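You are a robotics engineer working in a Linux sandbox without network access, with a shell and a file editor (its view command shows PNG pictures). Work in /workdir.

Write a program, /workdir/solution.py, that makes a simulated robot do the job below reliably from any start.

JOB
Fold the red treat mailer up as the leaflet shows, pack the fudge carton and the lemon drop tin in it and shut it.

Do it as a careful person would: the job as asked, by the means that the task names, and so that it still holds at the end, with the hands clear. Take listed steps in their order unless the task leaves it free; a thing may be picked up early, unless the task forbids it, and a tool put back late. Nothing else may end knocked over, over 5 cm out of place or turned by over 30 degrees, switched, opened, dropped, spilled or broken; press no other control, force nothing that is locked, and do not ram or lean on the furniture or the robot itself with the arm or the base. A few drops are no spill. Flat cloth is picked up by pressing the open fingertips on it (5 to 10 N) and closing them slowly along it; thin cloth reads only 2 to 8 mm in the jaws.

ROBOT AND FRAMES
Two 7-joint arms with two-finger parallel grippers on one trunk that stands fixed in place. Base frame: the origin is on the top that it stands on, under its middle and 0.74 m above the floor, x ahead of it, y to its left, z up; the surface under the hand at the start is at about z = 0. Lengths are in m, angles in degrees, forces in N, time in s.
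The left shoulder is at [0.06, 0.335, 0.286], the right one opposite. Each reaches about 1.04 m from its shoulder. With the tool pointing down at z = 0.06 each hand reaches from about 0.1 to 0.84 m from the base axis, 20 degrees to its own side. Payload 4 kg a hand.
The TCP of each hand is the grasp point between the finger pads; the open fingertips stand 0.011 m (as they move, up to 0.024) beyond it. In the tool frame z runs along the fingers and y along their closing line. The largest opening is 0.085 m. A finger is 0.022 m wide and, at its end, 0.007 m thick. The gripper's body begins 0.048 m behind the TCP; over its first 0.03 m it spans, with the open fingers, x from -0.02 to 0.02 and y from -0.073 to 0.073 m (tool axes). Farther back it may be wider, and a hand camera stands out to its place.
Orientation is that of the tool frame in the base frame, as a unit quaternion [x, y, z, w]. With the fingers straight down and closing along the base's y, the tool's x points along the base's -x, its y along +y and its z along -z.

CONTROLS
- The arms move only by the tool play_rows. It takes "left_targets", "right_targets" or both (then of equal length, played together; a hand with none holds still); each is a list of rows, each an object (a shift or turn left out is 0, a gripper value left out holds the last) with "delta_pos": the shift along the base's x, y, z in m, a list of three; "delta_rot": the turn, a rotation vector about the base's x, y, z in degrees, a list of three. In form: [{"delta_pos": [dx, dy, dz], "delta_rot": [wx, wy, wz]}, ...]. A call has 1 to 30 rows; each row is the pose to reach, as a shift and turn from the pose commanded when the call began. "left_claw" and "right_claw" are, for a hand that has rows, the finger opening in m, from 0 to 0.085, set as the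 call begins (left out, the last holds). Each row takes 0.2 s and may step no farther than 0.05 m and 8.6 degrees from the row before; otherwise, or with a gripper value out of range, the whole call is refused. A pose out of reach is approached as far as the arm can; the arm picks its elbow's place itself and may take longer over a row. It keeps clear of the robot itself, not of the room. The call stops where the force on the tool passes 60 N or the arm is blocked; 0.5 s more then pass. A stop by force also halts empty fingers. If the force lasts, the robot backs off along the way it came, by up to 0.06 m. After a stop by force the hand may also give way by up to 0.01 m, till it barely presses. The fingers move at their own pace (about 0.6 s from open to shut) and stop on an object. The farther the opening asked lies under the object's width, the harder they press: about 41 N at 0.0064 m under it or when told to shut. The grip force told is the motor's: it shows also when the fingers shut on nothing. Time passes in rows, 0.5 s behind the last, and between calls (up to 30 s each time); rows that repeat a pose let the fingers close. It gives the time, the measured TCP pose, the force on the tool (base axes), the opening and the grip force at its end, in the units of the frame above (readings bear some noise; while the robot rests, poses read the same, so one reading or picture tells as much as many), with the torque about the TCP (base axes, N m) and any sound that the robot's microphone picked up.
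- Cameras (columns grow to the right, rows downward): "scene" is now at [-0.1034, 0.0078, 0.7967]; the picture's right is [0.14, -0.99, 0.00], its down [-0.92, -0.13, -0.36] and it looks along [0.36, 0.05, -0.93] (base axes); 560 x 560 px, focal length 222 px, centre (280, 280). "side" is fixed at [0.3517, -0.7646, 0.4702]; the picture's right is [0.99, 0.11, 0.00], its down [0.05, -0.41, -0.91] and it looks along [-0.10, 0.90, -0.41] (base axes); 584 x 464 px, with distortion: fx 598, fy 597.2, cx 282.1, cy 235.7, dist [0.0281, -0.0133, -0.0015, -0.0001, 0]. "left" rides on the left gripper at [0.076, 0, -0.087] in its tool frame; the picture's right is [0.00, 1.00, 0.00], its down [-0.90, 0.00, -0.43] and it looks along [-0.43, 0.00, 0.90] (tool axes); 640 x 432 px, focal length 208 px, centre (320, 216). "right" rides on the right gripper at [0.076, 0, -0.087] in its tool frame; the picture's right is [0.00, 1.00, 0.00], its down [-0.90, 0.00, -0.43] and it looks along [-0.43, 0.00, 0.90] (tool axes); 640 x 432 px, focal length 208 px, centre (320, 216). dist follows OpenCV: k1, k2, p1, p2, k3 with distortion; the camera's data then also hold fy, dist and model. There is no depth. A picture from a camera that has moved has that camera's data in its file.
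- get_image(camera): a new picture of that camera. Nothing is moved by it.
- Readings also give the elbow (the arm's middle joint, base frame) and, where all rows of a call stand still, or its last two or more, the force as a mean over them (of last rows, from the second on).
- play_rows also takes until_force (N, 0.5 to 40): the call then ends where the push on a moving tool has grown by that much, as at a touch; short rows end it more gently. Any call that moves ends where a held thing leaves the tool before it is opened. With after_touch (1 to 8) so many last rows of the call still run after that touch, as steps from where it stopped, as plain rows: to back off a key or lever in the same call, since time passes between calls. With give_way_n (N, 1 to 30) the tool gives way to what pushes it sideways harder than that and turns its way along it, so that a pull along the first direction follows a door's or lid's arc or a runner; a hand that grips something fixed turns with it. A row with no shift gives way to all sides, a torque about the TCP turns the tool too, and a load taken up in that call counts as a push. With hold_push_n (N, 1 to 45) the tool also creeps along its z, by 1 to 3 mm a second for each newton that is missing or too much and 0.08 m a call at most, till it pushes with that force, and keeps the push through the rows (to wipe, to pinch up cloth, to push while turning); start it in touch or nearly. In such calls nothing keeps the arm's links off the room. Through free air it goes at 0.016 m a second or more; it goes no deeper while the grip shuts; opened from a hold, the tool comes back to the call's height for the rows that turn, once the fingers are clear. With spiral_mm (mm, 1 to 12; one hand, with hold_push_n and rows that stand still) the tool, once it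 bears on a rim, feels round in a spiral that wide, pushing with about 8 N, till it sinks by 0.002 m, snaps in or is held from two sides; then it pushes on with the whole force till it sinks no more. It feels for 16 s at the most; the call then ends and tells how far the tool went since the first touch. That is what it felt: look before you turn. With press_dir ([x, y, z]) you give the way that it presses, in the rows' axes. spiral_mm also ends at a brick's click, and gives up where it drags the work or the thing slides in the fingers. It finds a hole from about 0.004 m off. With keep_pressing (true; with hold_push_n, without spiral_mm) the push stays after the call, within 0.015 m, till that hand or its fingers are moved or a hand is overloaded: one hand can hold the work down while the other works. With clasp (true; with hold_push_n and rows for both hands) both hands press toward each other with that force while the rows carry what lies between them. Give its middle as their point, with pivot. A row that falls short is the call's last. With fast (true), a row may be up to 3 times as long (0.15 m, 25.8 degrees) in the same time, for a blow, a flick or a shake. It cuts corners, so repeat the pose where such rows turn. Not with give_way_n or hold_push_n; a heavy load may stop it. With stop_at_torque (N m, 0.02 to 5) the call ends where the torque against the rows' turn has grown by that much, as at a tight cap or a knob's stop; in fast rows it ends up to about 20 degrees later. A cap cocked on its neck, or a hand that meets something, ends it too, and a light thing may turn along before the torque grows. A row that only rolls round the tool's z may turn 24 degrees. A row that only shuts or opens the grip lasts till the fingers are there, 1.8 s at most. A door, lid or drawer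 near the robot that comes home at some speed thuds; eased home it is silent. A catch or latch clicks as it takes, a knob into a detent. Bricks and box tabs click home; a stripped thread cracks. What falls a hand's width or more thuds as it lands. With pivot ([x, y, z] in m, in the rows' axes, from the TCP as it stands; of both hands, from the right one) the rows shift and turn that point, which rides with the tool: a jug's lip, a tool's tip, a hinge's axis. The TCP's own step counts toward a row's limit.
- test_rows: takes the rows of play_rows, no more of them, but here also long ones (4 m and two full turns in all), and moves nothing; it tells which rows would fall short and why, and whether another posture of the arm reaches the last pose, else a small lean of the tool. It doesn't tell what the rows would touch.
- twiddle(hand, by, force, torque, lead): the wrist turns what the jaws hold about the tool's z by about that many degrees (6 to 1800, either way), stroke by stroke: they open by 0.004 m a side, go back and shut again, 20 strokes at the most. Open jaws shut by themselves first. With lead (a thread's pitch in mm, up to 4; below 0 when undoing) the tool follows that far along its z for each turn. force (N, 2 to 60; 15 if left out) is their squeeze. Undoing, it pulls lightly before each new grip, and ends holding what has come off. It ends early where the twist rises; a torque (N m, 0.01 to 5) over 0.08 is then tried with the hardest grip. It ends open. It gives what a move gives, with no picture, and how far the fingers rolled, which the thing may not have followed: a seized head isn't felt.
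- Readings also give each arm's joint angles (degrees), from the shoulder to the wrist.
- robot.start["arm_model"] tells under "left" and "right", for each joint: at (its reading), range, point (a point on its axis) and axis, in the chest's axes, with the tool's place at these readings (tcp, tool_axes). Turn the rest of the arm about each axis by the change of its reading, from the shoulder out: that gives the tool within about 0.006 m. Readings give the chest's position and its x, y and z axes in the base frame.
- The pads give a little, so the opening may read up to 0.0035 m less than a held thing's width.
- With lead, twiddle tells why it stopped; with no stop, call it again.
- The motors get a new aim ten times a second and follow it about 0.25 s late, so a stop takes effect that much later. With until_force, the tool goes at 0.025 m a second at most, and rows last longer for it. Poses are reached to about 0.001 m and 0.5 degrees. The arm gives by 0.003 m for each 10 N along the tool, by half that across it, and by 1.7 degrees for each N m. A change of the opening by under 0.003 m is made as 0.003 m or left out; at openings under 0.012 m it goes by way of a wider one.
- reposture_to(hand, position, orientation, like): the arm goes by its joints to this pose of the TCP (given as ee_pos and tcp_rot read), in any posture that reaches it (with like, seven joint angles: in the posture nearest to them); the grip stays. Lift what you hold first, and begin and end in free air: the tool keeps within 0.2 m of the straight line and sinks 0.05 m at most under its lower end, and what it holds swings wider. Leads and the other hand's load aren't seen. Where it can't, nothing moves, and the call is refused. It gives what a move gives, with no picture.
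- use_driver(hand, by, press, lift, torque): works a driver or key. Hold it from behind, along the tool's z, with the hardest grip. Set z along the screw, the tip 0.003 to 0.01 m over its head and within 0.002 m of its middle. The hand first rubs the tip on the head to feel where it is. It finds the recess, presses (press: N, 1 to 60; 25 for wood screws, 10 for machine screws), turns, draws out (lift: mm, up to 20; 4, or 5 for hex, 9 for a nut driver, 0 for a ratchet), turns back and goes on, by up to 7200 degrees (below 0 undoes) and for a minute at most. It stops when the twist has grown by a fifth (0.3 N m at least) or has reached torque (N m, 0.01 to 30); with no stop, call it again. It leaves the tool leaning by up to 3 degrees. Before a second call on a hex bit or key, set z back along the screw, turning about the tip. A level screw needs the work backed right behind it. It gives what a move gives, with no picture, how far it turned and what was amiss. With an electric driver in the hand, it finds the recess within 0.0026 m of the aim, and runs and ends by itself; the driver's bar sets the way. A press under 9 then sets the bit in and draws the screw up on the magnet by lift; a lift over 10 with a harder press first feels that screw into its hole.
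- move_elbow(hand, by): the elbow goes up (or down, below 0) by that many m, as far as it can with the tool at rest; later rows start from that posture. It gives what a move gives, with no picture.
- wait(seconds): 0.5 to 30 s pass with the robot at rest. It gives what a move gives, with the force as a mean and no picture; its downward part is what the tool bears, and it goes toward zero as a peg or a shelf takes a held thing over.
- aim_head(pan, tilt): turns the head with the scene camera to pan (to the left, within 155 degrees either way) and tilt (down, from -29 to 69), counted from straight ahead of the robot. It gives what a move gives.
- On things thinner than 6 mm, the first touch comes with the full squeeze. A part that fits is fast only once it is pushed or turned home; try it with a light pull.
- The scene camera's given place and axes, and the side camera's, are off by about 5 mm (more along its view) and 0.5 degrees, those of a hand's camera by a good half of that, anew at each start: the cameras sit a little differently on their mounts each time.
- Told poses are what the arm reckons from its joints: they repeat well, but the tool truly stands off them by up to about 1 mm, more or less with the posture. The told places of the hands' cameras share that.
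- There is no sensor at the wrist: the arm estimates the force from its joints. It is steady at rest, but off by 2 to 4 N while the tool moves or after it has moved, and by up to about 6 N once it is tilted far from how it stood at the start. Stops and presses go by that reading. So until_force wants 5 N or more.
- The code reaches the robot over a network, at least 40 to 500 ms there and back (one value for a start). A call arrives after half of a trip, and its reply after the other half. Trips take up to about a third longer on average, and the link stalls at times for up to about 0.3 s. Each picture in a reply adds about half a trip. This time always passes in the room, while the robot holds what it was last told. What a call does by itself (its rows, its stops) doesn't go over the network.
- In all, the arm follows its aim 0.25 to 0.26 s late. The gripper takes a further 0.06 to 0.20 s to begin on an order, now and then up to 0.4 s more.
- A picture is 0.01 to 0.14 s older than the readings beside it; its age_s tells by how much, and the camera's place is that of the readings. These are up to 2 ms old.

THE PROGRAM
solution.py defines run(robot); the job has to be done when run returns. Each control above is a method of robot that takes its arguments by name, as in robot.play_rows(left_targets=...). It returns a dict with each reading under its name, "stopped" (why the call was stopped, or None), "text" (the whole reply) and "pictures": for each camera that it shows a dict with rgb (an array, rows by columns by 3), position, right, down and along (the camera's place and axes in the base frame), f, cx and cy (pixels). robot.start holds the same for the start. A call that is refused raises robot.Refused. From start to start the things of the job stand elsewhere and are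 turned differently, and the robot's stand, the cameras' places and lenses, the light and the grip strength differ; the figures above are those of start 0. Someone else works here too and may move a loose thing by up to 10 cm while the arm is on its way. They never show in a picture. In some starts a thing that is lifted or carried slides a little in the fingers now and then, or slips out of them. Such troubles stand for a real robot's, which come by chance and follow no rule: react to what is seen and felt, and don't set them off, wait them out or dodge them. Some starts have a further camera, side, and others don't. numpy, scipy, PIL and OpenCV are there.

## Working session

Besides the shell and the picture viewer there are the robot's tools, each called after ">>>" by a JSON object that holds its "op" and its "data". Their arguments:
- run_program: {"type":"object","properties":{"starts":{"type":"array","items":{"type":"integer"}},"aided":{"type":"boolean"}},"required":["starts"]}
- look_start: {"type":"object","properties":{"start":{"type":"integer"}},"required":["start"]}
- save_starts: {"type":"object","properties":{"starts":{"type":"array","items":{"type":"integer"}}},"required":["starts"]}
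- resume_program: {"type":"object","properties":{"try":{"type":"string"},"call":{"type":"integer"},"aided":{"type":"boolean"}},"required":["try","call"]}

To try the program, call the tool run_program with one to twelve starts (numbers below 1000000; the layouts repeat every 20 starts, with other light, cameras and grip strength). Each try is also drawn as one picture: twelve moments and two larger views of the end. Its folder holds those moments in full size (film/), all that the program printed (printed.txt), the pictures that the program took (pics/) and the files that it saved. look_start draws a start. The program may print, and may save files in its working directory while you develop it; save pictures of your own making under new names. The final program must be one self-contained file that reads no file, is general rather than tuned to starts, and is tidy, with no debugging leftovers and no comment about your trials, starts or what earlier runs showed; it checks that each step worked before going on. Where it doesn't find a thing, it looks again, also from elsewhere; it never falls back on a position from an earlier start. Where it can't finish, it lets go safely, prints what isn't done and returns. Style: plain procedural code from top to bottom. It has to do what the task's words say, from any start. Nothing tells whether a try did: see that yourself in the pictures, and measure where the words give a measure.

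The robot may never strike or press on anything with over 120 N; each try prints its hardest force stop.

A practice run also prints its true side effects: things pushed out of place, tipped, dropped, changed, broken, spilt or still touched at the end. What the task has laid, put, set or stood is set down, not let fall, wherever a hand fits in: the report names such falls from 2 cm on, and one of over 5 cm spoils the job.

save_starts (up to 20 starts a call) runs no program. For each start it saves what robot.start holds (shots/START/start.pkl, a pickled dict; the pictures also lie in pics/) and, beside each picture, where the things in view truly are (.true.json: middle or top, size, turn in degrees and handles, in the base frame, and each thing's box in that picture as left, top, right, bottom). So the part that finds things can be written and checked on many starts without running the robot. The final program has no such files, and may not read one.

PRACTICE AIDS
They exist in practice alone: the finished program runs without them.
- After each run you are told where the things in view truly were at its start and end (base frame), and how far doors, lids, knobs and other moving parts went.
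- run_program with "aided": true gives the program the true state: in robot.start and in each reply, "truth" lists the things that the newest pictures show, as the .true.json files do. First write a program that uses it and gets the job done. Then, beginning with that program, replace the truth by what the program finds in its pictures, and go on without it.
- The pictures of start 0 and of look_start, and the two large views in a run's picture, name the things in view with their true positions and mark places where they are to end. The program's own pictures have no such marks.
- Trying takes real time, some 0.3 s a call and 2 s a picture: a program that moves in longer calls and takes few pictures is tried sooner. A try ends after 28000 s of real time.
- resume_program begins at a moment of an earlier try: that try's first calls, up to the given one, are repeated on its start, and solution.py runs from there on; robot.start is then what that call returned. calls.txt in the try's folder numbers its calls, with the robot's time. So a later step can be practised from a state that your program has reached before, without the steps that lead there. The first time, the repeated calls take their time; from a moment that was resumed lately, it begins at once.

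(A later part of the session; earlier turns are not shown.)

>>> {"op": "resume_program", "data": {"try": "077_start119", "call": 260}}

```text
start 119: the program ran to its end; ended at 520 s after 2 calls; force stops 0; side effects: treat box lid is still touched; treat box left dust is still touched; treat box right inner is still touched; treat box right side is still touched; treat box right roll is still touched; picture: runs/078_start119/film.png
truly, at the start (base frame, m): red treat mailer middle [0.181, 0.139, 0.002], turned -87.0 degrees; fudge carton middle [0.376, -0.255, 0.009], turned -32.0 degrees; red treat mailer inside top [0.185, 0.139, 0.003], turned -87.0 degrees; lemon drop tin middle [0.5, 0.014, 0.009], turned -55.0 degrees; red treat mailer tuck flap middle [0.415, 0.153, 0.002], turned to -0.0 degrees (shut 90.0, open 0.0); red treat mailer left lid wing middle [0.334, 0.251, 0.002], turned to 0.0 degrees (shut 90.0, open 0.0); red treat mailer lid middle [0.34, 0.148, 0.002], turned to -0.0 degrees (shut 90.0, open 0.0); red treat mailer right lid wing middle [0.346, 0.045, 0.002], turned to 0.0 degrees (shut 90.0, open 0.0); mailer leaflet middle [0.685, 0.237, 0.133], turned -93.0 degrees; red treat mailer back wall middle [0.261, 0.144, 0.002], turned to -0.0 degrees (shut 90.0, open 0.0); red treat mailer left back ear middle [0.253, 0.256, 0.002], turned to 0.0 degrees (shut 90.0, open 0.0); red treat mailer right back ear middle [0.266, 0.031, 0.002], turned to 0.0 degrees (shut 90.0, open 0.0); red treat mailer right inner wall middle [0.192, -0.047, 0.002], turned to -0.0 degrees (shut 90.0, open 0.0); red treat mailer right wall top middle [0.19, -0.016, 0.002], turned to -0.0 degrees (shut 90.0, open 0.0); red treat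 mailer right outer wall middle [0.188, 0.017, 0.002], turned to -0.0 degrees (shut 90.0, open 0.0); red treat mailer left outer wall middle [0.174, 0.261, 0.002], turned to -0.0 degrees (shut 90.0, open 0.0)
truly, at the end (base frame, m): red treat mailer middle [0.418, -0.037, 0.002], turned 88.0 degrees; fudge carton middle [0.438, -0.32, 0.009], turned 0.0 degrees; red treat mailer inside top [0.414, -0.036, 0.003], turned 88.0 degrees; lemon drop tin middle [0.334, -0.32, 0.009], turned -90.0 degrees; red treat mailer right wall top middle [0.422, 0.053, 0.059], turned to 92.2 degrees (shut 90.0, open 0.0); red treat mailer right outer wall middle [0.422, 0.056, 0.031], turned to 90.4 degrees (shut 90.0, open 0.0); red treat mailer right inner wall middle [0.421, 0.05, 0.031], turned to 87.5 degrees (shut 90.0, open 0.0); red treat mailer right front ear middle [0.451, 0.052, 0.03], turned to 90.6 degrees (shut 90.0, open 0.0); red treat mailer right back ear middle [0.392, 0.054, 0.029], turned to 90.0 degrees (shut 90.0, open 0.0); red treat mailer left lid wing middle [0.364, -0.138, 0.11], turned to 1.3 degrees (shut 90.0, open 0.0); red treat mailer right lid wing middle [0.371, 0.068, 0.11], turned to -0.3 degrees (shut 90.0, open 0.0); red treat mailer left inner wall middle [0.414, -0.146, 0.072], turned to 30.3 degrees (shut 90.0, open 0.0); red treat mailer lid middle [0.367, -0.035, 0.11], turned to 2.3 degrees (shut 90.0, open 0.0); red treat mailer tuck flap middle [0.382, -0.035, 0.181], turned to 30.7 degrees (shut 90.0, open 0.0); red treat mailer front wall middle [0.47, -0.039, 0.03], turned to 88.5 degrees (shut 90.0, open 0.0); red treat mailer back wall middle [0.366, -0.035, 0.031], turned to 89.1 degrees (shut 90.0, open 0.0)
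truly, parts that move: red treat mailer tuck flap turns from 90 (shut) to 0 (open) degrees: -0 at the start, -0.5 to 108.6 on the way, 30.7 at the end; red treat mailer left lid wing turns from 90 (shut) to 0 (open) degrees: 0 at the start, -0.1 to 1.7 on the way, 1.3 at the end; red treat mailer lid turns from 90 (shut) to 0 (open) degrees: -0 at the start, -0 to 7.1 on the way, 2.3 at the end; red treat mailer right lid wing turns from 90 (shut) to 0 (open) degrees: 0 at the start, -0.3 to 0.5 on the way, -0.3 at the end; red treat mailer back wall turns from 90 (shut) to 0 (open) degrees: -0 at the start, -0 to 140.4 on the way, 89.1 at the end; red treat mailer left back ear turns from 90 (shut) to 0 (open) degrees: 0 at the start, -8.7 to 146.1 on the way, 85.1 at the end; red treat mailer right back ear turns from 90 (shut) to 0 (open) degrees: 0 at the start, -8.7 to 147.9 on the way, 90 at the end; red treat mailer right inner wall turns from 90 (shut) to 0 (open) degrees: -0 at the start, -0 to 110.3 on the way, 87.5 at the end
516.8 stopped in row 3 (left hand): the force on the tool changed by as much as was asked; the commanded pose now lies on the row's line, as far along as the tool got ('left', 0.0372, 11.0, [0.4259, 0.0573, 0.046], [-2.0, 0.0, 2.1]) ('right', 0.0032, 28.7, [0.3655, -0.1211, 0.1458], [-0.1, -2.2, 1.7])
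518.2 None ('left', 0.0372, 11.0, [0.4262, 0.0574, 0.046], [-2.2, 0.4, 1.3]) ('right', 0.0032, 29.1, [0.3655, -0.1209, 0.146], [0.5, -1.9, 1.1])
520.1 None ('left', 0.0372, 10.7, [0.4262, 0.0574, 0.046], [-1.9, 0.5, 1.2]) ('right', 0.0032, 29.0, [0.3655, -0.1209, 0.1459], [0.4, -2.0, 1.1])
time_s: 516.8
left_ee_pos: [0.4259, 0.0573, 0.046]
left_tcp_rot: [0.982, 0.004, -0.189, 0.006]
left_force: [-2.0, 0.0, 2.1]
left_torque: [0.23, -0.19, 0.06]
left_gripper_width: 0.0372
left_grasp_force: 11.0
left_joint angles: [45.6, 53.3, 29.8, 84.4, -34.0, 72.4, -4.9]
left_elbow: [0.302, 0.0921, 0.
```

```bash
cd /workdir && ls && wc -l dev/p*.py && cat dev/p5_fold.py
```

```text
__pycache__
all.png
all.sh
body.txt
dev
dev_backup_0110
dev_backup_2030
dev_backup_2045
dev_backup_2150
dev_backup_2235
dev_backup_2340
ear_var.py
final.py
final_v1.py
lf.py
mk.sh
nn.py
pics
rs.py
runs
shots
solution.py
start0
summ.py
t.py
t10.py
t11.py
t12.py
t13.py
t14.py
t15.py
t16.py
t2.py
t3.py
t4.py
t5.py
t6.py
t7.py
t8.py
t9.py
v.png
v1.png
x.py
  197 dev/p0_core.py
   34 dev/p1_arm.py
  178 dev/p2_see.py
  214 dev/p3_items.py
  111 dev/p4_place.py
  448 dev/p5_fold.py
  214 dev/p6_shut.py
   46 dev/p7_run.py
 1442 total


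# ---------------------------------------------------------------- the front and back wall

def flap_pose(hand, hinge, out, corner, lean, turn):
    """Shut fingers behind a flap, their leading corner at (outward, up) from the flap's hinge."""
    nose = -11.0 if abs(wrap(turn - out)) < 90 else 11.0
    return at(hand, np.r_[hinge + corner[0] * unit(out), corner[1]], turn, lean * unit(out), nose=(nose, 0))


def hold_pose(hand, spot, turn, lean, jaws=85.0):
    """Spread fingertips on the flat card, the hand leaning toward its camera side."""
    return at(hand, (*spot, CARD), turn, lean * unit(turn), jaws=jaws, nose=(11 * np.sign(lean), 0))


def behind_flap(hand, hinge, out, length, angle, overlap, lean, turn):
    """Pose in which the fingers bear a flap at this angle, reaching 'overlap' past its free edge."""
    edge = length * unit(angle) + CARD / 2 * unit(angle - 90) + (0, CARD / 2)
    return flap_pose(hand, hinge, out, edge - overlap * unit(max(angle, 90 - lean)), lean, turn)


def peel(hand, hinge, out, length, turn):
    """Lift a flat flap by friction: a steady push on its cut edge while the fingertips rise along its arc."""
    inward = np.r_[-unit(out + state["box"][2]), 0.0]

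    def pose(outward, up, lean=0.0):
        return flap_pose(hand, hinge, out, (outward, up), lean, turn)

    def lift(push, level, lean):
        fly({hand: [raised(state["pose"][hand], 2), pose(length + 12, 26), pose(length + 10, 6)]}, 120.0)
        go(hand, [pose(length + 8, level)], 30.0)
        arc = [pose(length * unit(angle)[0] - 1, level + length * unit(angle)[1], lean * angle / 30)
               for angle in (0,) * 9 + (1, 3, 7, 12, 18, 24, 30)]
        play({hand: arc}, {}, hold_push_n=push, press_dir=inward.tolist())
        state["pose"][hand] = measured(hand)
        note("lift", err(hand), (measured(hand) - arc[-1])[:3] @ inward)
        return -force(hand) @ inward > push / 2

    for push in (14, 16, 18):
        if lift(push, -0.3, 0):
            break
    # The crease now keeps the flap ajar: take its edge again, higher up on the fingers.
    lift(9, 0.5, 22)


def raise_flap(name, hand, hinge, out, length, to, pause):
    """Bend a flap up to an angle and hold it there for the crease to set; gives the angle at which it then stays."""
    if state["folds"].get(name, 0) < 20:
        peel(hand, hinge, out, length, out)
    else:
        fly({hand: [flap_pose(hand, hinge, out, (length + 12, 8), 20, out)]}, 120.0)
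    way = [behind_flap(hand, hinge, out, length, angle, 11, 25, out) for angle in np.linspace(45, to, int(to / 10))]
    go(hand, way, 50.0, pause=pause)
    fly({hand: way[-2:3:-2] + [flap_pose(hand, hinge, out, (48, 66), 15, out)]}, 120.0)
    return measure_fold(name, look("scene"))


def fold_front_wall():
    hinge = np.array([50.0, -51.4])
    for attempt in range(4):
        fly({"left": over("left", raised(hold_pose("left", (25, 10), 90, 25), 20), 60),
             "right": over("right", flap_pose("right", hinge, -90, (70, 20), 0, -90), 110)},
            jaws={"left": 85, "right": 0})
        moved = locate()
        if moved > 40:
            place_blank()
        elif moved < 8:
            press("left", hold_pose("left", (25, 10), 90, 25), 34)
            if raise_flap("front", "right", hinge, -90, 58, 151, 12.0) >= 75:
                state["folds"].update({"front": 87, "front ear+": -13, "front ear-": -13})
                return
    raise GiveUp("the front wall does not stay up")


def raise_tuck():
    """Bend the tuck flap up, so that it can serve as a handle."""
    hinge = np.array([45.0, 209.1])
    for attempt in range(3):
        fly({"left": [raised(state["pose"]["left"], 60), flap_pose("left", hinge, 90, (64, 70), 0, 90),
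                      flap_pose("left", hinge, 90, (64, 20), 0, 90)]}, jaws={"left": 0})
        fly({"right": over("right", raised(hold_pose("right", (20, 165), -90, 30), 20), 110)}, jaws={"right": 85})
        locate()
        press("right", hold_pose("right", (20, 165), -90, 30), 34)
        if raise_flap("tuck", "left", hinge, 90, 52, 105, 0.4) >= 40:
            return
    raise GiveUp("the tuck flap does not come up")


def drawing_pose(angle):
    """The left hand on the tuck flap, with back wall and lid in line at this angle to the table."""
    crease = np.array([51.4, CARD / 2]) + np.interp(angle, [0, 30], [157.7, 157.0]) * unit(angle)
    tilt = np.interp(angle, [0, 45, 96], [90, 92, 98])
    y, z = crease + 18.5 * unit(tilt)
    return at("left", (-30, y, z), 0, (0, 90 - tilt))


def draw_back_wall():
    """By the tuck flap, draw lid and back wall upright and let them back; gives whether they then stay ajar."""
    hold = hold_pose("right", (36, 5), -90, 30)
    fly({"right": over("right", raised(hold, 150), 160)})
    set_elbow("right", 300)
    fly({"right": [raised(hold, 20)]})
    press("right", hold, 34)
    fly({"left": [at("left", (-30, 222, 66), 0, jaws=0), at("left", (-30, 222, 20), 0)]}, jaws={"left": 85})
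    go("left", [at("left", (-30, 209.1, 20), 0)], 40.0, jaws=0, pause=0.8)
    note("gripped", opening("left"))
    if not holds_card("left"):
        set_jaws("left", 85)
        return False
    go("left", [drawing_pose(angle) for angle in np.linspace(0, 96, 15)], 110.0, pause=2.0)
    note("drawn", err())
    go("left", [drawing_pose(angle) for angle in np.linspace(90, 46, 7)], 120.0)
    note("eased", err())

    # Left to itself the blank would now tip over, so the right hand takes up its next hold first.
    hold = hold_pose("right", (192, 0), 0, 0, jaws=70)
    fly({"right": over("right", raised(hold, 12), 110)}, jaws={"right": 70})
    press("right", hold, 44)
    go("left", [drawing_pose(36)], 80.0)
    set_jaws("left", 85)
    fly({"left": [raised(state["pose"]["left"], 60), at("left", (65, 250, 200), 90, (0, 20))]})
    state["folds"].update(tuck=30)
    measure_fold("back", look("scene"), range(0, 55, 5))
    locate("back")
    return state["folds"]["back"] > 24


def fold_back_wall():
    """Push the wall on from behind, far past upright, so that it springs back to nearly upright."""
    for attempt in range(3):
        raise_tuck()
        if draw_back_wall():
            break
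    else:
        raise GiveUp("the back wall does not come up")
    hinge = np.array([76.0, 51.4])
    for attempt in range(3):
        fly({"left": [flap_pose("left", hinge, 90, (190, 90), 40, 90),
                      flap_pose("left", hinge, 90, (125, 30), 54, 90)]}, jaws={"left": 0})
        way = [behind_flap("left", hinge, 90, 58, angle, 11, np.interp(angle, [80, 137], [54, 35]), 90)
               for angle in np.linspace(45, 144, 12)]
        go("left", way, 70.0, pause=10.0)
        note("swung", err())
        fly({"left": way[-3:3:-2] + [flap_pose("left", hinge, 90, (95, 70), 45, 90)]}, 120.0)
        state["folds"].update(back=80)
        if measure_fold("back", look("scene")) >= 60:
            return
        locate("back")
    raise GiveUp("the back wall does not stay up")


# ---------------------------------------------------------------- holding and sliding the box

# Grips on the lid: the fingertips' way out from its middle and up from its crease, the hand's outward lean,
# and how far the jaws open.
CORNER = (72.0, 68.0, 36.0, 70.0)
TOP = (55.0, 80.0, 25.0, 85.0)


def outside(side, y, z, lean, x=175.0):
    """That end's hand beside its end of the box."""
    return at(hand_at(side), (x * side, y, z), 90 - 90 * side, (lean * side, 0))


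def wall_grip(side, y=-51.4, z=30.0):
    return outside(side, y, z, 15, 55.0)


def hold_front_wall(side):
    hand = hand_at(side)
    for attempt in range(3):
        fly({hand: over(hand, wall_grip(side, -57, 70), 125)}, jaws={hand: 45})
        go(hand, [wall_grip(side, -54)], 100.0)
        go(hand, [wall_grip(side)], 30.0, jaws=0, pause=0.6)
        note("wall gripped", opening(hand))
        if holds_card(hand):
            return
        let_front_wall_go(side)
        locate()
    raise GiveUp("the front wall does not come into the fingers")


def let_front_wall_go(side):
    set_jaws(hand_at(side), 30)
    fly({hand_at(side): [wall_grip(side, z=85), wall_grip(side, -60, 125)]})


def lid_grip(side, grip, wall, lid, back=0.0, down=0.0):
    """That end's hand on the lid, with back wall and lid standing at these angles to the table."""
    hand, (x, y, yaw), (out, up, lean, _) = hand_at(side), state["box"], grip
    tip = np.r_[side * (out + back * unit(lean)[1]),
                (51.4, CARD / 2 - down) + 58 * unit(wall) + (up + back * unit(lean)[0]) * unit(lid)]
    upright = at(hand, tip, 90 - 90 * side, (lean * side, 0))
    rot = Rotation.from_rotvec(np.r_[unit(yaw), 0.0] * (lid - 90), degrees=True) * orientation(upright)
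    tip = np.r_[turned(tip[:2] + (0, max(wall - lid, 0) / 12), yaw) + (x, y), tip[2]]
    return pose_from(tip - rot.apply([0, 0, tip_length(CARD)]), rot, upright[3])


def hold_lid(side, wall, lid, grip=CORNER):
    """Take the lid, meeting it halfway if it sags, and hold it at these angles."""
    hand = hand_at(side)
    for attempt in range(3):
        pose, folds = lid_grip(side, grip, wall, lid), state["folds"]
        sag = (lid_grip(side, grip, folds["back"], folds["back"] + folds.get("lid", 0)) - pose) * (0.5, 0.5, 0, 0, 0, 0)
        fly({hand: [outside(side, 10, 180, 30, 165), lid_grip(side, grip, wall, lid, 75) + sag]}, jaws={hand: grip[3]})
        go(hand, [pose + sag, pose], 100.0)
        set_jaws(hand, 0, 0.6)
        state["grips"][side] = grip, wall, lid, 0.0, 0.0
        note("lid gripped", opening(hand), err(hand))
        if holds_card(hand) and opening(hand) < 5:
            folds.update(back=wall, lid=lid - wall)
            return
        let_lid_go(side)
        locate("back", "lid")
    raise GiveUp("the lid does not come into the fingers")


def move_lid(side, wall, lid, down=0.0):
    """Bring back wall and held lid to these angles; going down with them presses the box onto the table."""
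    hand, before = hand_at(side), state["grips"][side]
    state["grips"][side] = after = before[0], wall, lid, 0.0, down
    go(hand, [state["pose"][hand] + lid_grip(side, *after) - lid_grip(side, *before)], 45.0)
    state["folds"].update(back=wall, lid=lid - wall)
    note("lid moved", err(hand))


def let_lid_go(side):
    hand, (grip, wall, lid) = hand_at(side), state["grips"][side][:3]
    set_jaws(hand, 40 if grip == CORNER else 85)
    away = [outside(side, 10, 180, 25, 180)] if grip == CORNER else []
    fly({hand: [lid_grip(side, grip, wall, lid, 75)] + away})


def slide_box(side, *goals):
    """That end's hand slides the box along to another pose by what it holds of it."""
    hand, way = hand_at(side), []
    grip, knots = state["pose"][hand], [state["box"], *(goal + state["shift"] for goal in goals)]
    for start, goal in zip(knots, knots[1:]):
        for box in np.linspace(start, goal, int(abs(goal[2] - start[2]) / 8) + 2)[1:]:
            spin = box[2] - knots[0][2]
            way.append(np.r_[box[:2] + turned(grip[:2] - knots[0][:2], spin), grip[2], grip[3] + spin,
                             turned(grip[4:], spin)])
    go(hand, way, 120.0)
    state["box"] = knots[-1]
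    locate()


def turn_box():
    """Bring the box round, its lid toward the robot, so that each arm faces one end of it."""
    fly({"right": [raised(state["pose"]["right"], 200)], "left": [raised(state["pose"]["left"], 90)]})
    set_elbow("right", 250, np.array([300.0, -300.0 + state["shift"][1], 260.0, -45.0, 0.0, 0.0]))
    fly({"left": over("left", wall_grip(1, -60, 250), 265)})
    set_elbow("left", 130)
    locate("back")
    hold_front_wall(1)
    slide_box(1, np.array([310.0, -20.0, 70.0]), SIDES_POSE + (0, 30, 0))
    set_elbow("right", 190)


# ---------------------------------------------------------------- the ears

def ear_pose(side, name, angle, clear=0.0):
    """Shut fingers on the outer face of an ear that is folded by this angle."""
    if name == "front":
        end, hinge, reach, z, lean = -1, 51.4, 36.0, 29.0, (14, 3)
    else:
        # Low down and far out at first, or the unheld back wall would give way instead of its ear.
        end, hinge, reach = 1, 55.0, np.interp(angle, [20, 100, 150], [44, 32, 30])
        z, lean = np.interp(angle, [20, 70], [14, 19]), (46, np.interp(angle, [30, 90], [0, -15]))
    normal = unit(angle - 90)
    x, y = (90.0, -hinge) + reach * unit(angle) + (np.abs(normal) @ (11, 7) + CARD / 2 + clear) * normal
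    return at(hand_at(side), (x * side, -y * end, z), 90 - 90 * side, (lean[0] * side, lean[1]))


def fold_ears(side):
    """Sweep each ear at that end round, well past square, so that it springs back to about square."""
    hand, mark, todo = hand_at(side), MARKS[side], ["back", "front"]
    approaches = {"back": (outside(side, 82, 29, 38), ear_pose(side, "back", 0, 18)),
                  "front": (outside(side, -86, 25, 14), ear_pose(side, "front", 0, 26))}
    fly({hand: over(hand, outside(side, -45, 150, 0, 135), 150)}, jaws={hand: 0})
    locate("back")
    for attempt in range(3):
        fly({hand: [outside(side, -20, 70, 25)]})
        for name in todo:
            fly({hand: approaches[name]})
            go(hand, [ear_pose(side, name, angle) for angle in np.linspace(0, 160, 14)], 70.0, pause=3.0)
            note("ear", err(hand))
            fly({hand: [ear_pose(side, name, 130), ear_pose(side, name, 105), ear_pose(side, name, 80, 8),
                        outside(side, 0, 25, 20)]}, 150.0)
            state["folds"][name + " ear" + mark] = 85
        fly({hand: [outside(side, -20, 100, 15), outside(side, -45, 150, 0, 135)]})
        locate("back")
        views = look("scene", hand)
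        todo = [name for name in todo if measure_fold(name + " ear" + mark, views, (-10, 5, 85)) < 85]
        if not todo:
            return
    raise GiveUp("an ear does not stay folded in")


def fold_all_ears():
    fold_ears(-1)
    hold_front_wall(-1)
    let_front_wall_go(1)
    set_elbow("left", 140, outside(1, -60, 170, 15, 170))
    slide_box(-1, SIDES_POSE + (0, -30, 0))
    fold_ears(1)


# ---------------------------------------------------------------- the side walls

def side_pose(side, x, z, lean, aside, jaws=0.0, y=-4.0):
    """Fingers astride a side wall, the gripping face of the outer fingertip at x, z; 'aside' clears the lid."""
    return at(hand_at(side), (x * side, y, z), -90, (lean * side, -aside), jaws=jaws, nose=(0, -side * jaws / 2))


def tilted(pose, side, angle):
    """A holding pose after the box has been tipped up about the bottom edge of that end."""
    yaw = state["box"][2]
    edge = np.r_[state["box"][:2] + 94.0 * side * unit(yaw), 0.0]
    swing = Rotation.from_rotvec(np.r_[unit(yaw + 90), 0.0] * angle * side, degrees=True)
    return pose_from(edge + swing.apply(pose[:3] - edge), swing * orientation(pose), pose[3])


def get_under_flap(side):
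    """One hand tips the box by its lid, so that the other can put its fingers under that side's flap."""
    hand, holder = hand_at(side), hand_at(-side)
    for attempt in range(4):
        move_lid(-side, 77, 84, 3)
        grip = state["pose"][holder]
        fly({hand: over(hand, side_pose(side, 236, 13, 27, 0), 50)}, jaws={hand: 0})
        go(holder, [tilted(grip, -side, angle) for angle in (3, 6, 9)], 40.0)
        tipped = abs(measure_fold("floor", angles=side * np.arange(12))) >= 7
        if tipped:
            go(hand, [side_pose(side, 208, 12, 33, 0)], 60.0)
        go(holder, [tilted(grip, -side, angle) for angle in (6, 3, 1.5, 0.5, 0)], 40.0)
        state["folds"]["floor"] = 0
        note("under", err())
        # Fingers that met the flap's cut edge are pushed aside by it.
        if tipped and holds_card(holder) and np.hypot(*(measured(hand) - state["pose"][hand])[:2]) < 3.5:
            return
        fly({hand: [side_pose(side, 240, 13, 27, 0), side_pose(side, 240, 90, 20, 0)]}, 100.0)
        let_lid_go(-side)
        locate("back", "lid")
        hold_lid(-side, 77, 84)
        locate()
    raise GiveUp("the fingers do not get under a side flap")


def curl_side(side):
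    """Carry that side's flap up and bend it in over the ears."""
    hand, mark = hand_at(side), MARKS[side]

    def way(*knots):
        return [side_pose(side, *knot) for knot in knots]
    for attempt in range(3):
        get_under_flap(side)
        go(hand, way((197, 37, 33, 0), (184, 57, 32, 0), (160, 80, 32, 3), (125, 94, 32, 10), (90, 96, 28, 16),
                     (62, 89, 20, 20)), 80.0)
        move_lid(-side, 87, 92, 3)
        go(hand, way((48, 72, 8, 22), (45, 54, 0, 22), (48, 42, 0, 22), (54, 31, 0, 22), (60, 26, 0, 22)),
           80.0, pause=4.0)
        note("curled", err(hand))
        fly({hand: way((47, 45, 0, 22), (50, 75, 8, 22), (75, 100, 18, 18), (130, 118, 18, 10))}, 110.0)
        state["folds"].update({"top" + mark: 56, "inner" + mark: 30})
        if measure_fold("outer" + mark) >= 25:
            locate("outer" + mark)
            return
        state["folds"].update({"top" + mark: 0, "inner" + mark: 0})
        fly({hand: way((236, 110, 27, 0))})
        locate()
    raise GiveUp("a side flap does not come up")


def roll_side(side):
    """Roll the inner wall over the ears and pinch it to the outer wall; gives how thick the whole wall then is."""
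    hand = hand_at(side)
    fly({hand: [side_pose(side, 165, 80, 42, 4, 85), side_pose(side, 155, 32, 48, 4, 85)]}, jaws={hand: 85})
    go(hand, [side_pose(side, x, z, 48, 4, 85) for x, z in ((124, 21), (114, 28), (105, 32), (95, 34))], 70.0)
    for jaws in (77, 69, 61, 54, 48, 42, 36, 30):
        lean, aside = np.interp(jaws, [12, 42, 50], [0, 38, 48]), np.interp(jaws, [12, 50], [22, 4])
        go(hand, [side_pose(side, 95.5, 34, lean, aside, jaws)], 60.0, jaws=jaws)
    note("half", opening(hand), err(hand))

    # The tab has to ride over the floor, which takes a pinch low down.
    go(hand, [side_pose(side, 95.5, 28, 9, 20, 30), side_pose(side, 95.5, 20, 0, 22, 30)], 40.0)
    for jaws in (24, 18, 12):
        go(hand, [side_pose(side, 95.5, 20, 0, 22, jaws)], 60.0, jaws=jaws)
    for attempt in range(4):
        set_jaws(hand, 0)
        if opening(hand) < 10.5:
            break
        set_jaws(hand, opening(hand) + 5)
    go(hand, [side_pose(side, 94, 12, 0, 22, 9)], 20.0)
    thickness = opening(hand)
    note("down", thickness, err(hand), state["clicks"])
    go(hand, [side_pose(side, 94.5, 17, 0, 22, 9)], 30.0, jaws=20)
    fly({hand: [side_pose(side, 90, 76, 0, 22)]}, 100.0)
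    return thickness


def close_side(side):
    """Roll that side's wall and press it home from above, until its tab clicks into the floor."""
    hand, mark, clicks = hand_at(side), MARKS[side], state["clicks"]
    for attempt in range(3):
        if 8 < roll_side(side) < 10.5:
            set_jaws(hand, 0, 0.2)
            press(hand, side_pose(side, 89, 66, 0, 22), 28)
            note("pressed", err(hand), state["clicks"])
        fly({hand: [side_pose(side, 89, 80, 0, 22)]})
        state["folds"].update({"outer" + mark: 90, "top" + mark: 94, "inner" + mark: 86})
        if state["clicks"] > clicks:
            return
        fly({hand: [side_pose(side, 150, 118, 18, 10)]})
        locate()
    raise GiveUp("the tab of a side wall does not click home")


def hold_side(side):
    """Pinch a finished side wall."""
    hand = hand_at(side)
    fly({hand: [side_pose(side, 90, 80, 0, 22, y=-14), side_pose(side, 90, 30, 0, 22)]}, 120.0, jaws={hand: 28})
    set_jaws(hand, 0)
    if not holds_card(hand):
        raise GiveUp("the side wall does not come into the fingers")


def fold_sides():
    """The hands take turns: one holds the box while the other works on its own end."""
    locate("back", "lid")
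    hold_lid(1, 77, 82)
    let_front_wall_go(-1)
    slide_box(1, SIDES_POSE + (0, 30, 0))
    curl_side(-1)
    hold_lid(-1, 87, 92)
    move_lid(1, 87, 92)
    let_lid_go(1)
    slide_box(-1, SIDES_POSE + (0, -30, 0))
    curl_side(1)
    close_side(1)
    hold_side(1)
    move_lid(-1, 89, 90)
    let_lid_go(-1)
    slide_box(1, SIDES_POSE + (0, 30, 0))
    close_side(-1)
    set_jaws("left", 26, 0.2)
    fly({hand_at(end): [raised(state["pose"][hand_at(end)], 55), side_pose(end, 150, 130, 15, 15)] for end in (1, -1)})
    state["folds"].update(back=89.5, lid=0)
    locate("lid")
```

```bash
cd /workdir && cat dev/p0_core.py dev/p7_run.py; cat mk.sh final.py
```

```text
"""Fold the red treat mailer up, pack the fudge carton and the lemon drop tin in it and shut it.

The order is the leaflet's: front and back wall up, ears in, side walls up and rolled over the ears until their
tabs click, items in, the lid's wings and tuck flap in, lid shut. Card springs back, so each crease is bent well
past its angle and then checked in the pictures. Lengths are in mm, angles in degrees and forces in N.
"""
import re

import numpy as np
import cv2
from scipy.optimize import least_squares
from scipy.spatial.transform import Rotation

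# ---------------------------------------------------------------- moving the hands
# A hand pose is [x, y, z, turn, lean_x, lean_y] in the base frame: the TCP, the compass direction of the
# camera side of the hand, and how far the wrist leans toward +x and +y.

HANDS = ("left", "right")
TURN_FROM = {"left": -225.0, "right": -135.0}   # the wrist's travel spans a full turn from here
FINGERS_DOWN = Rotation.from_euler("x", 180, degrees=True)
CARD = 3.1
SHOULDERS = {"left": np.array([60.0, 335.0, 286.0]), "right": np.array([60.0, -335.0, 286.0])}

state = {}


class GiveUp(Exception):
    """A step could not be brought about."""


def hand_at(side):
    """The hand that belongs to that side: +1 is the robot's left and the box's +x end."""
    return HANDS[side < 0]


def unit(angle):
    return np.array([np.cos(np.radians(angle)), np.sin(np.radians(angle))])


def turned(points, angle):
    c, s = unit(angle)
    return np.asarray(points, float) @ np.array([[c, s], [-s, c]])


def wrap(angle):
    return (angle + 180.0) % 360.0 - 180.0


def orientation(pose):
    lean = Rotation.from_rotvec([-pose[5], pose[4], 0.0], degrees=True)
    return lean * Rotation.from_euler("z", pose[3], degrees=True) * FINGERS_DOWN


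def tip_length(opening):
    """How far the fingertips stand beyond the TCP."""
    return np.sqrt(57.5 ** 2 - (opening / 2 - 5.7) ** 2) - 33.2


def pose_from(position, rot, near):
    """The pose with this position and orientation whose turn lies nearest to 'near'."""
    tail = rot.apply([0, 0, -1.0])
    lean = tail[:2] / max(np.hypot(*tail[:2]), 1e-9) * np.degrees(np.arccos(np.clip(tail[2], -1, 1)))
    side = (Rotation.from_rotvec([lean[1], -lean[0], 0.0], degrees=True) * rot).apply([1.0, 0, 0])
    return np.r_[position, near + wrap(np.degrees(np.arctan2(side[1], side[0])) - near), lean]


def measured(hand):
    reading = state["reading"]
    roll = reading[hand + "_joint angles"][6] * (-1 if hand == "left" else 1)
    return pose_from(1000 * np.array(reading[hand + "_ee_pos"]), Rotation.from_quat(reading[hand + "_tcp_rot"]),
                     state["pose"][hand][3] if hand in state["pose"] else roll)


def force(hand):
    return np.array(state["reading"][hand + "_force"], float)


def opening(hand):
    return 1000 * state["reading"][hand + "_gripper_width"]


def at(hand, tip, turn, lean=(0, 0), jaws=0.0, nose=(0, 0), frame=None):
    """Pose that puts the fingertips' middle, or the point 'nose' (tool x, y) beside it, at 'tip' of a frame."""
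    x, y, yaw = state["box"] if frame is None else frame
    pose = np.zeros(6)
    pose[3] = TURN_FROM[hand] + (turn + yaw - TURN_FROM[hand]) % 360
    pose[4:] = turned(lean, yaw)
    pose[:3] = np.r_[turned(tip[:2], yaw) + (x, y), tip[2]] - orientation(pose).apply([*nose, tip_length(jaws)])
    return pose


def raised(pose, by):
    return pose + np.array([0, 0, by, 0, 0, 0])


def in_rows(start, way, speed, count=None):
    """Even steps along the waypoints: 'speed' mm a second at the most, and within a row's turn."""
    knots = np.array([start, *way])
    steps = np.diff(knots, axis=0)
    spin = np.hypot(steps[:, 4], steps[:, 5]) + np.abs(steps[:, 3])
    length = np.maximum(np.linalg.norm(steps[:, :3], axis=1) / (0.2 * speed), spin / 8.2)
    if count is None:
        cuts = np.maximum(np.ceil(length - 1e-6), 1).astype(int)
        return [a + step * (i + 1) / n for a, step, n in zip(knots, steps, cuts) for i in range(n)]
    along = np.r_[0, np.cumsum(length + 1e-6)]
    return [np.array([np.interp(t, along, column) for column in knots.T])
            for t in np.linspace(0, along[-1], count + 1)[1:]]


def play(rows, jaws, carrying=False, **options):
    """Play the hands' rows, 30 to a call; False if the robot stopped them."""
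    claws = {hand + "_claw": float(width) / 1000 for hand, width in jaws.items() if width is not None}
    while any(rows.values()):
        count = max(len(in_rows(state["pose"][hand], poses[:1], 240.0)) for hand, poses in rows.items())
        rows = {hand: in_rows(state["pose"][hand], poses[:1], 240.0, count) + poses[1:] for hand, poses in rows.items()}
        targets = {}
        for hand, poses in rows.items():
            start = state["pose"][hand]
            back = orientation(start).inv()
            targets[hand + "_targets"] = [
                {"delta_pos": ((pose[:3] - start[:3]) / 1000).tolist(),
                 "delta_rot": (orientation(pose) * back).as_rotvec(degrees=True).tolist()} for pose in poses[:30]]
            state["pose"][hand] = poses[:30][-1]
        state["reading"] = state["robot"].play_rows(**targets, **claws, **options)
        stopped, claws = state["reading"]["stopped"], {}
        state["clicks"] += "click" in state["reading"]["text"]
        if not stopped:
            # A hand that fell short of its row goes on from where it got to.
            state["pose"].update({hand: measured(hand) for hand in rows if np.linalg.norm(
                (measured(hand) - state["pose"][hand])[:3]) > 5 + np.linalg.norm(force(hand)) / 1.5})
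            rows = {hand: poses[30:] for hand, poses in rows.items()}
            continue
        # A stop leaves both hands where they stand, without any push.
        wanted, state["pose"] = state["pose"], {hand: measured(hand) for hand in HANDS}
        if carrying or "left the tool" not in stopped:
            return False
        # The robot takes card that both fingers only touched for a load: go on from where it stopped.
        row = re.search(r"row (\d+)", stopped)
        row = min(int(row.group(1)) if row else 30, len(poses[:30])) - 1
        rows = {hand: rows[hand][row:] if hand in rows else [wanted[hand]] * len(poses[row:]) for hand in HANDS}
    return True


def go(hand, way, speed=200.0, jaws=None, pause=0.0, **options):
    """Move one hand along waypoints, then stay there for 'pause' seconds."""
    rows = in_rows(state["pose"][hand], way, speed)
    done = play({hand: rows + rows[-1:] * int(round(pause / 0.2))}, {hand: jaws}, **options)
    if not done and "until_force" not in options:
        raise GiveUp("the %s hand was stopped: %s" % (hand, state["reading"]["stopped"]))
    return done


def together(rows, jaws=None):
    """Play rows for one or both hands; the hand with fewer waits for the other."""
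    count = max(len(poses) for poses in rows.values())
    if not play({hand: poses + poses[-1:] * (count - len(poses)) for hand, poses in rows.items()}, jaws or {}):
        raise GiveUp("a hand was stopped on its way: %s" % state["reading"]["stopped"])


def fly(ways, speed=220.0, jaws=None):
    """Move one or both hands along waypoints that end in free air, and make sure they got there."""
    together({hand: in_rows(state["pose"][hand], way, speed) for hand, way in ways.items()}, jaws)
    for hand, way in ways.items():
        for attempt in range(3):
            off = measured(hand) - way[-1]
            if np.linalg.norm(off[:3]) < 2.0 and np.abs(off[3:]).max() < 1.5:
                break
            if attempt == 2:
                raise GiveUp("the %s hand does not get to its place" % hand)
            state["pose"][hand] = measured(hand)
            go(hand, way[-1:], 100.0)


def set_jaws(hand, width, pause=0.4):
    go(hand, [state["pose"][hand]], jaws=width, pause=pause)


def over(hand, pose, height):
    """Waypoints up to a height, across, and down to the pose."""
    here = state["pose"][hand]
    up, across = raised(here, max(height - here[2], 0)), raised(pose, max(height - pose[2], 0))
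    return [up, across, pose]


def press(hand, pose, newtons=25.0):
    """Lower the fingertips onto the card at this pose until the arm's give bears on it with about that force."""
    before = force(hand)[2]
    depth = 1.5 + 0.3 * newtons
    go(hand, [raised(pose, 3), pose, raised(pose, -depth)], 60.0)
    for attempt in range(3):
        missing = newtons - (force(hand)[2] - before)
        if missing < 0.25 * newtons:
            return True
        depth += min(0.3 * missing, 4.0)
        go(hand, [raised(pose, -depth)], 30.0)
    return False



# ---------------------------------------------------------------- the job

def let_go():
    """Set down an item that is still held, open the fingers a little and draw both hands back."""
    state["pose"] = {hand: measured(hand) for hand in HANDS}
    for hand in sorted(HANDS, key=holds_card):
        try:
            if opening(hand) > 30 and state["reading"][hand + "_grasp_force"] > 5:
                carry(hand, [raised(state["pose"][hand], 10 - state["pose"][hand][2])], 25.0, until_force=7)
            set_jaws(hand, min(opening(hand) + 12, 85))
            back = state["pose"][hand] + np.r_[orientation(state["pose"][hand]).apply([0, 0, -70]), 0, 0, 0]
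            go(hand, [back, raised(back, max(250 - back[2], 0))], 80.0)
        except (GiveUp, state["robot"].Refused) as trouble:
            print("The %s hand could not be drawn back: %s" % (hand, trouble))


def run(robot):
    state.update(robot=robot, reading=robot.start, arms=robot.start["arm_model"], pose={}, clicks=0, shift=np.zeros(3),
                 folds={}, items={}, grips={}, mounts={camera: np.zeros(6) for camera in ("scene", *HANDS)})
    state["pose"] = {hand: measured(hand) for hand in HANDS}
    note_begin(robot)
    to_do = ["folding the mailer up", "packing the carton and the tin", "shutting the lid"]
    try:
        view = survey()
        find_items(WIDTHS)
        side, state["shift"] = choose_side(view)
        note("side", side, state["shift"], bare_share(view, -1) * 100, bare_share(view, 1) * 100)
        park_items(side)
        place_blank()
        fold_front_wall()
        fold_back_wall()
        turn_box()
        fold_all_ears()
        fold_sides()
        del to_do[0]
        pack_items(side)
        del to_do[0]
        fold_wings(side)
        shut_lid(side)
        print("The mailer is folded, packed and shut.")
    except (GiveUp, robot.Refused) as trouble:
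        note("GIVEUP", str(trouble))
        let_go()
        print("Stopped because %s. Not done: %s." % (trouble, ", ".join(to_do)))
#!/bin/bash
# usage: mk.sh            -> solution.py (dev build, whole job)
#        mk.sh 'body'     -> solution.py with that body as run()
cd /workdir; (cat dev/p[0-9]_*.py dev/dbg.py; [ -n "$1" ] && python3 - "$1" <<'P'
import sys,textwrap
print("\ndef run(robot):\n    begin(robot)\n    try:\n"+textwrap.indent(sys.argv[1],' '*8)+"\n    except GiveUp as e:\n        LOOK['GIVEUP']=('side','scene'); note('GIVEUP', str(e)); print('GIVEUP', e)")
P
) > solution.py; python3 -m py_compile solution.py
#!/usr/bin/env python3
# builds the tidy solution.py from dev/p*.py
import glob,re
s=''.join(open(f).read() for f in sorted(glob.glob('dev/p[0-9]_*.py')))
s=''.join(l for l in s.splitlines(True) if not re.match(r'\s*(note\w*|watch)\(',l))
s=re.sub(r'\n{4,}','\n\n\n',s)
open('solution.py','w').write(s)
compile(s,'solution.py','exec')
assert not re.search(r'\b(note\w*|watch|err|say|item_error|truth)\(',s)
print(len(s.splitlines()),'lines, longest',max(map(len,s.splitlines())))
```

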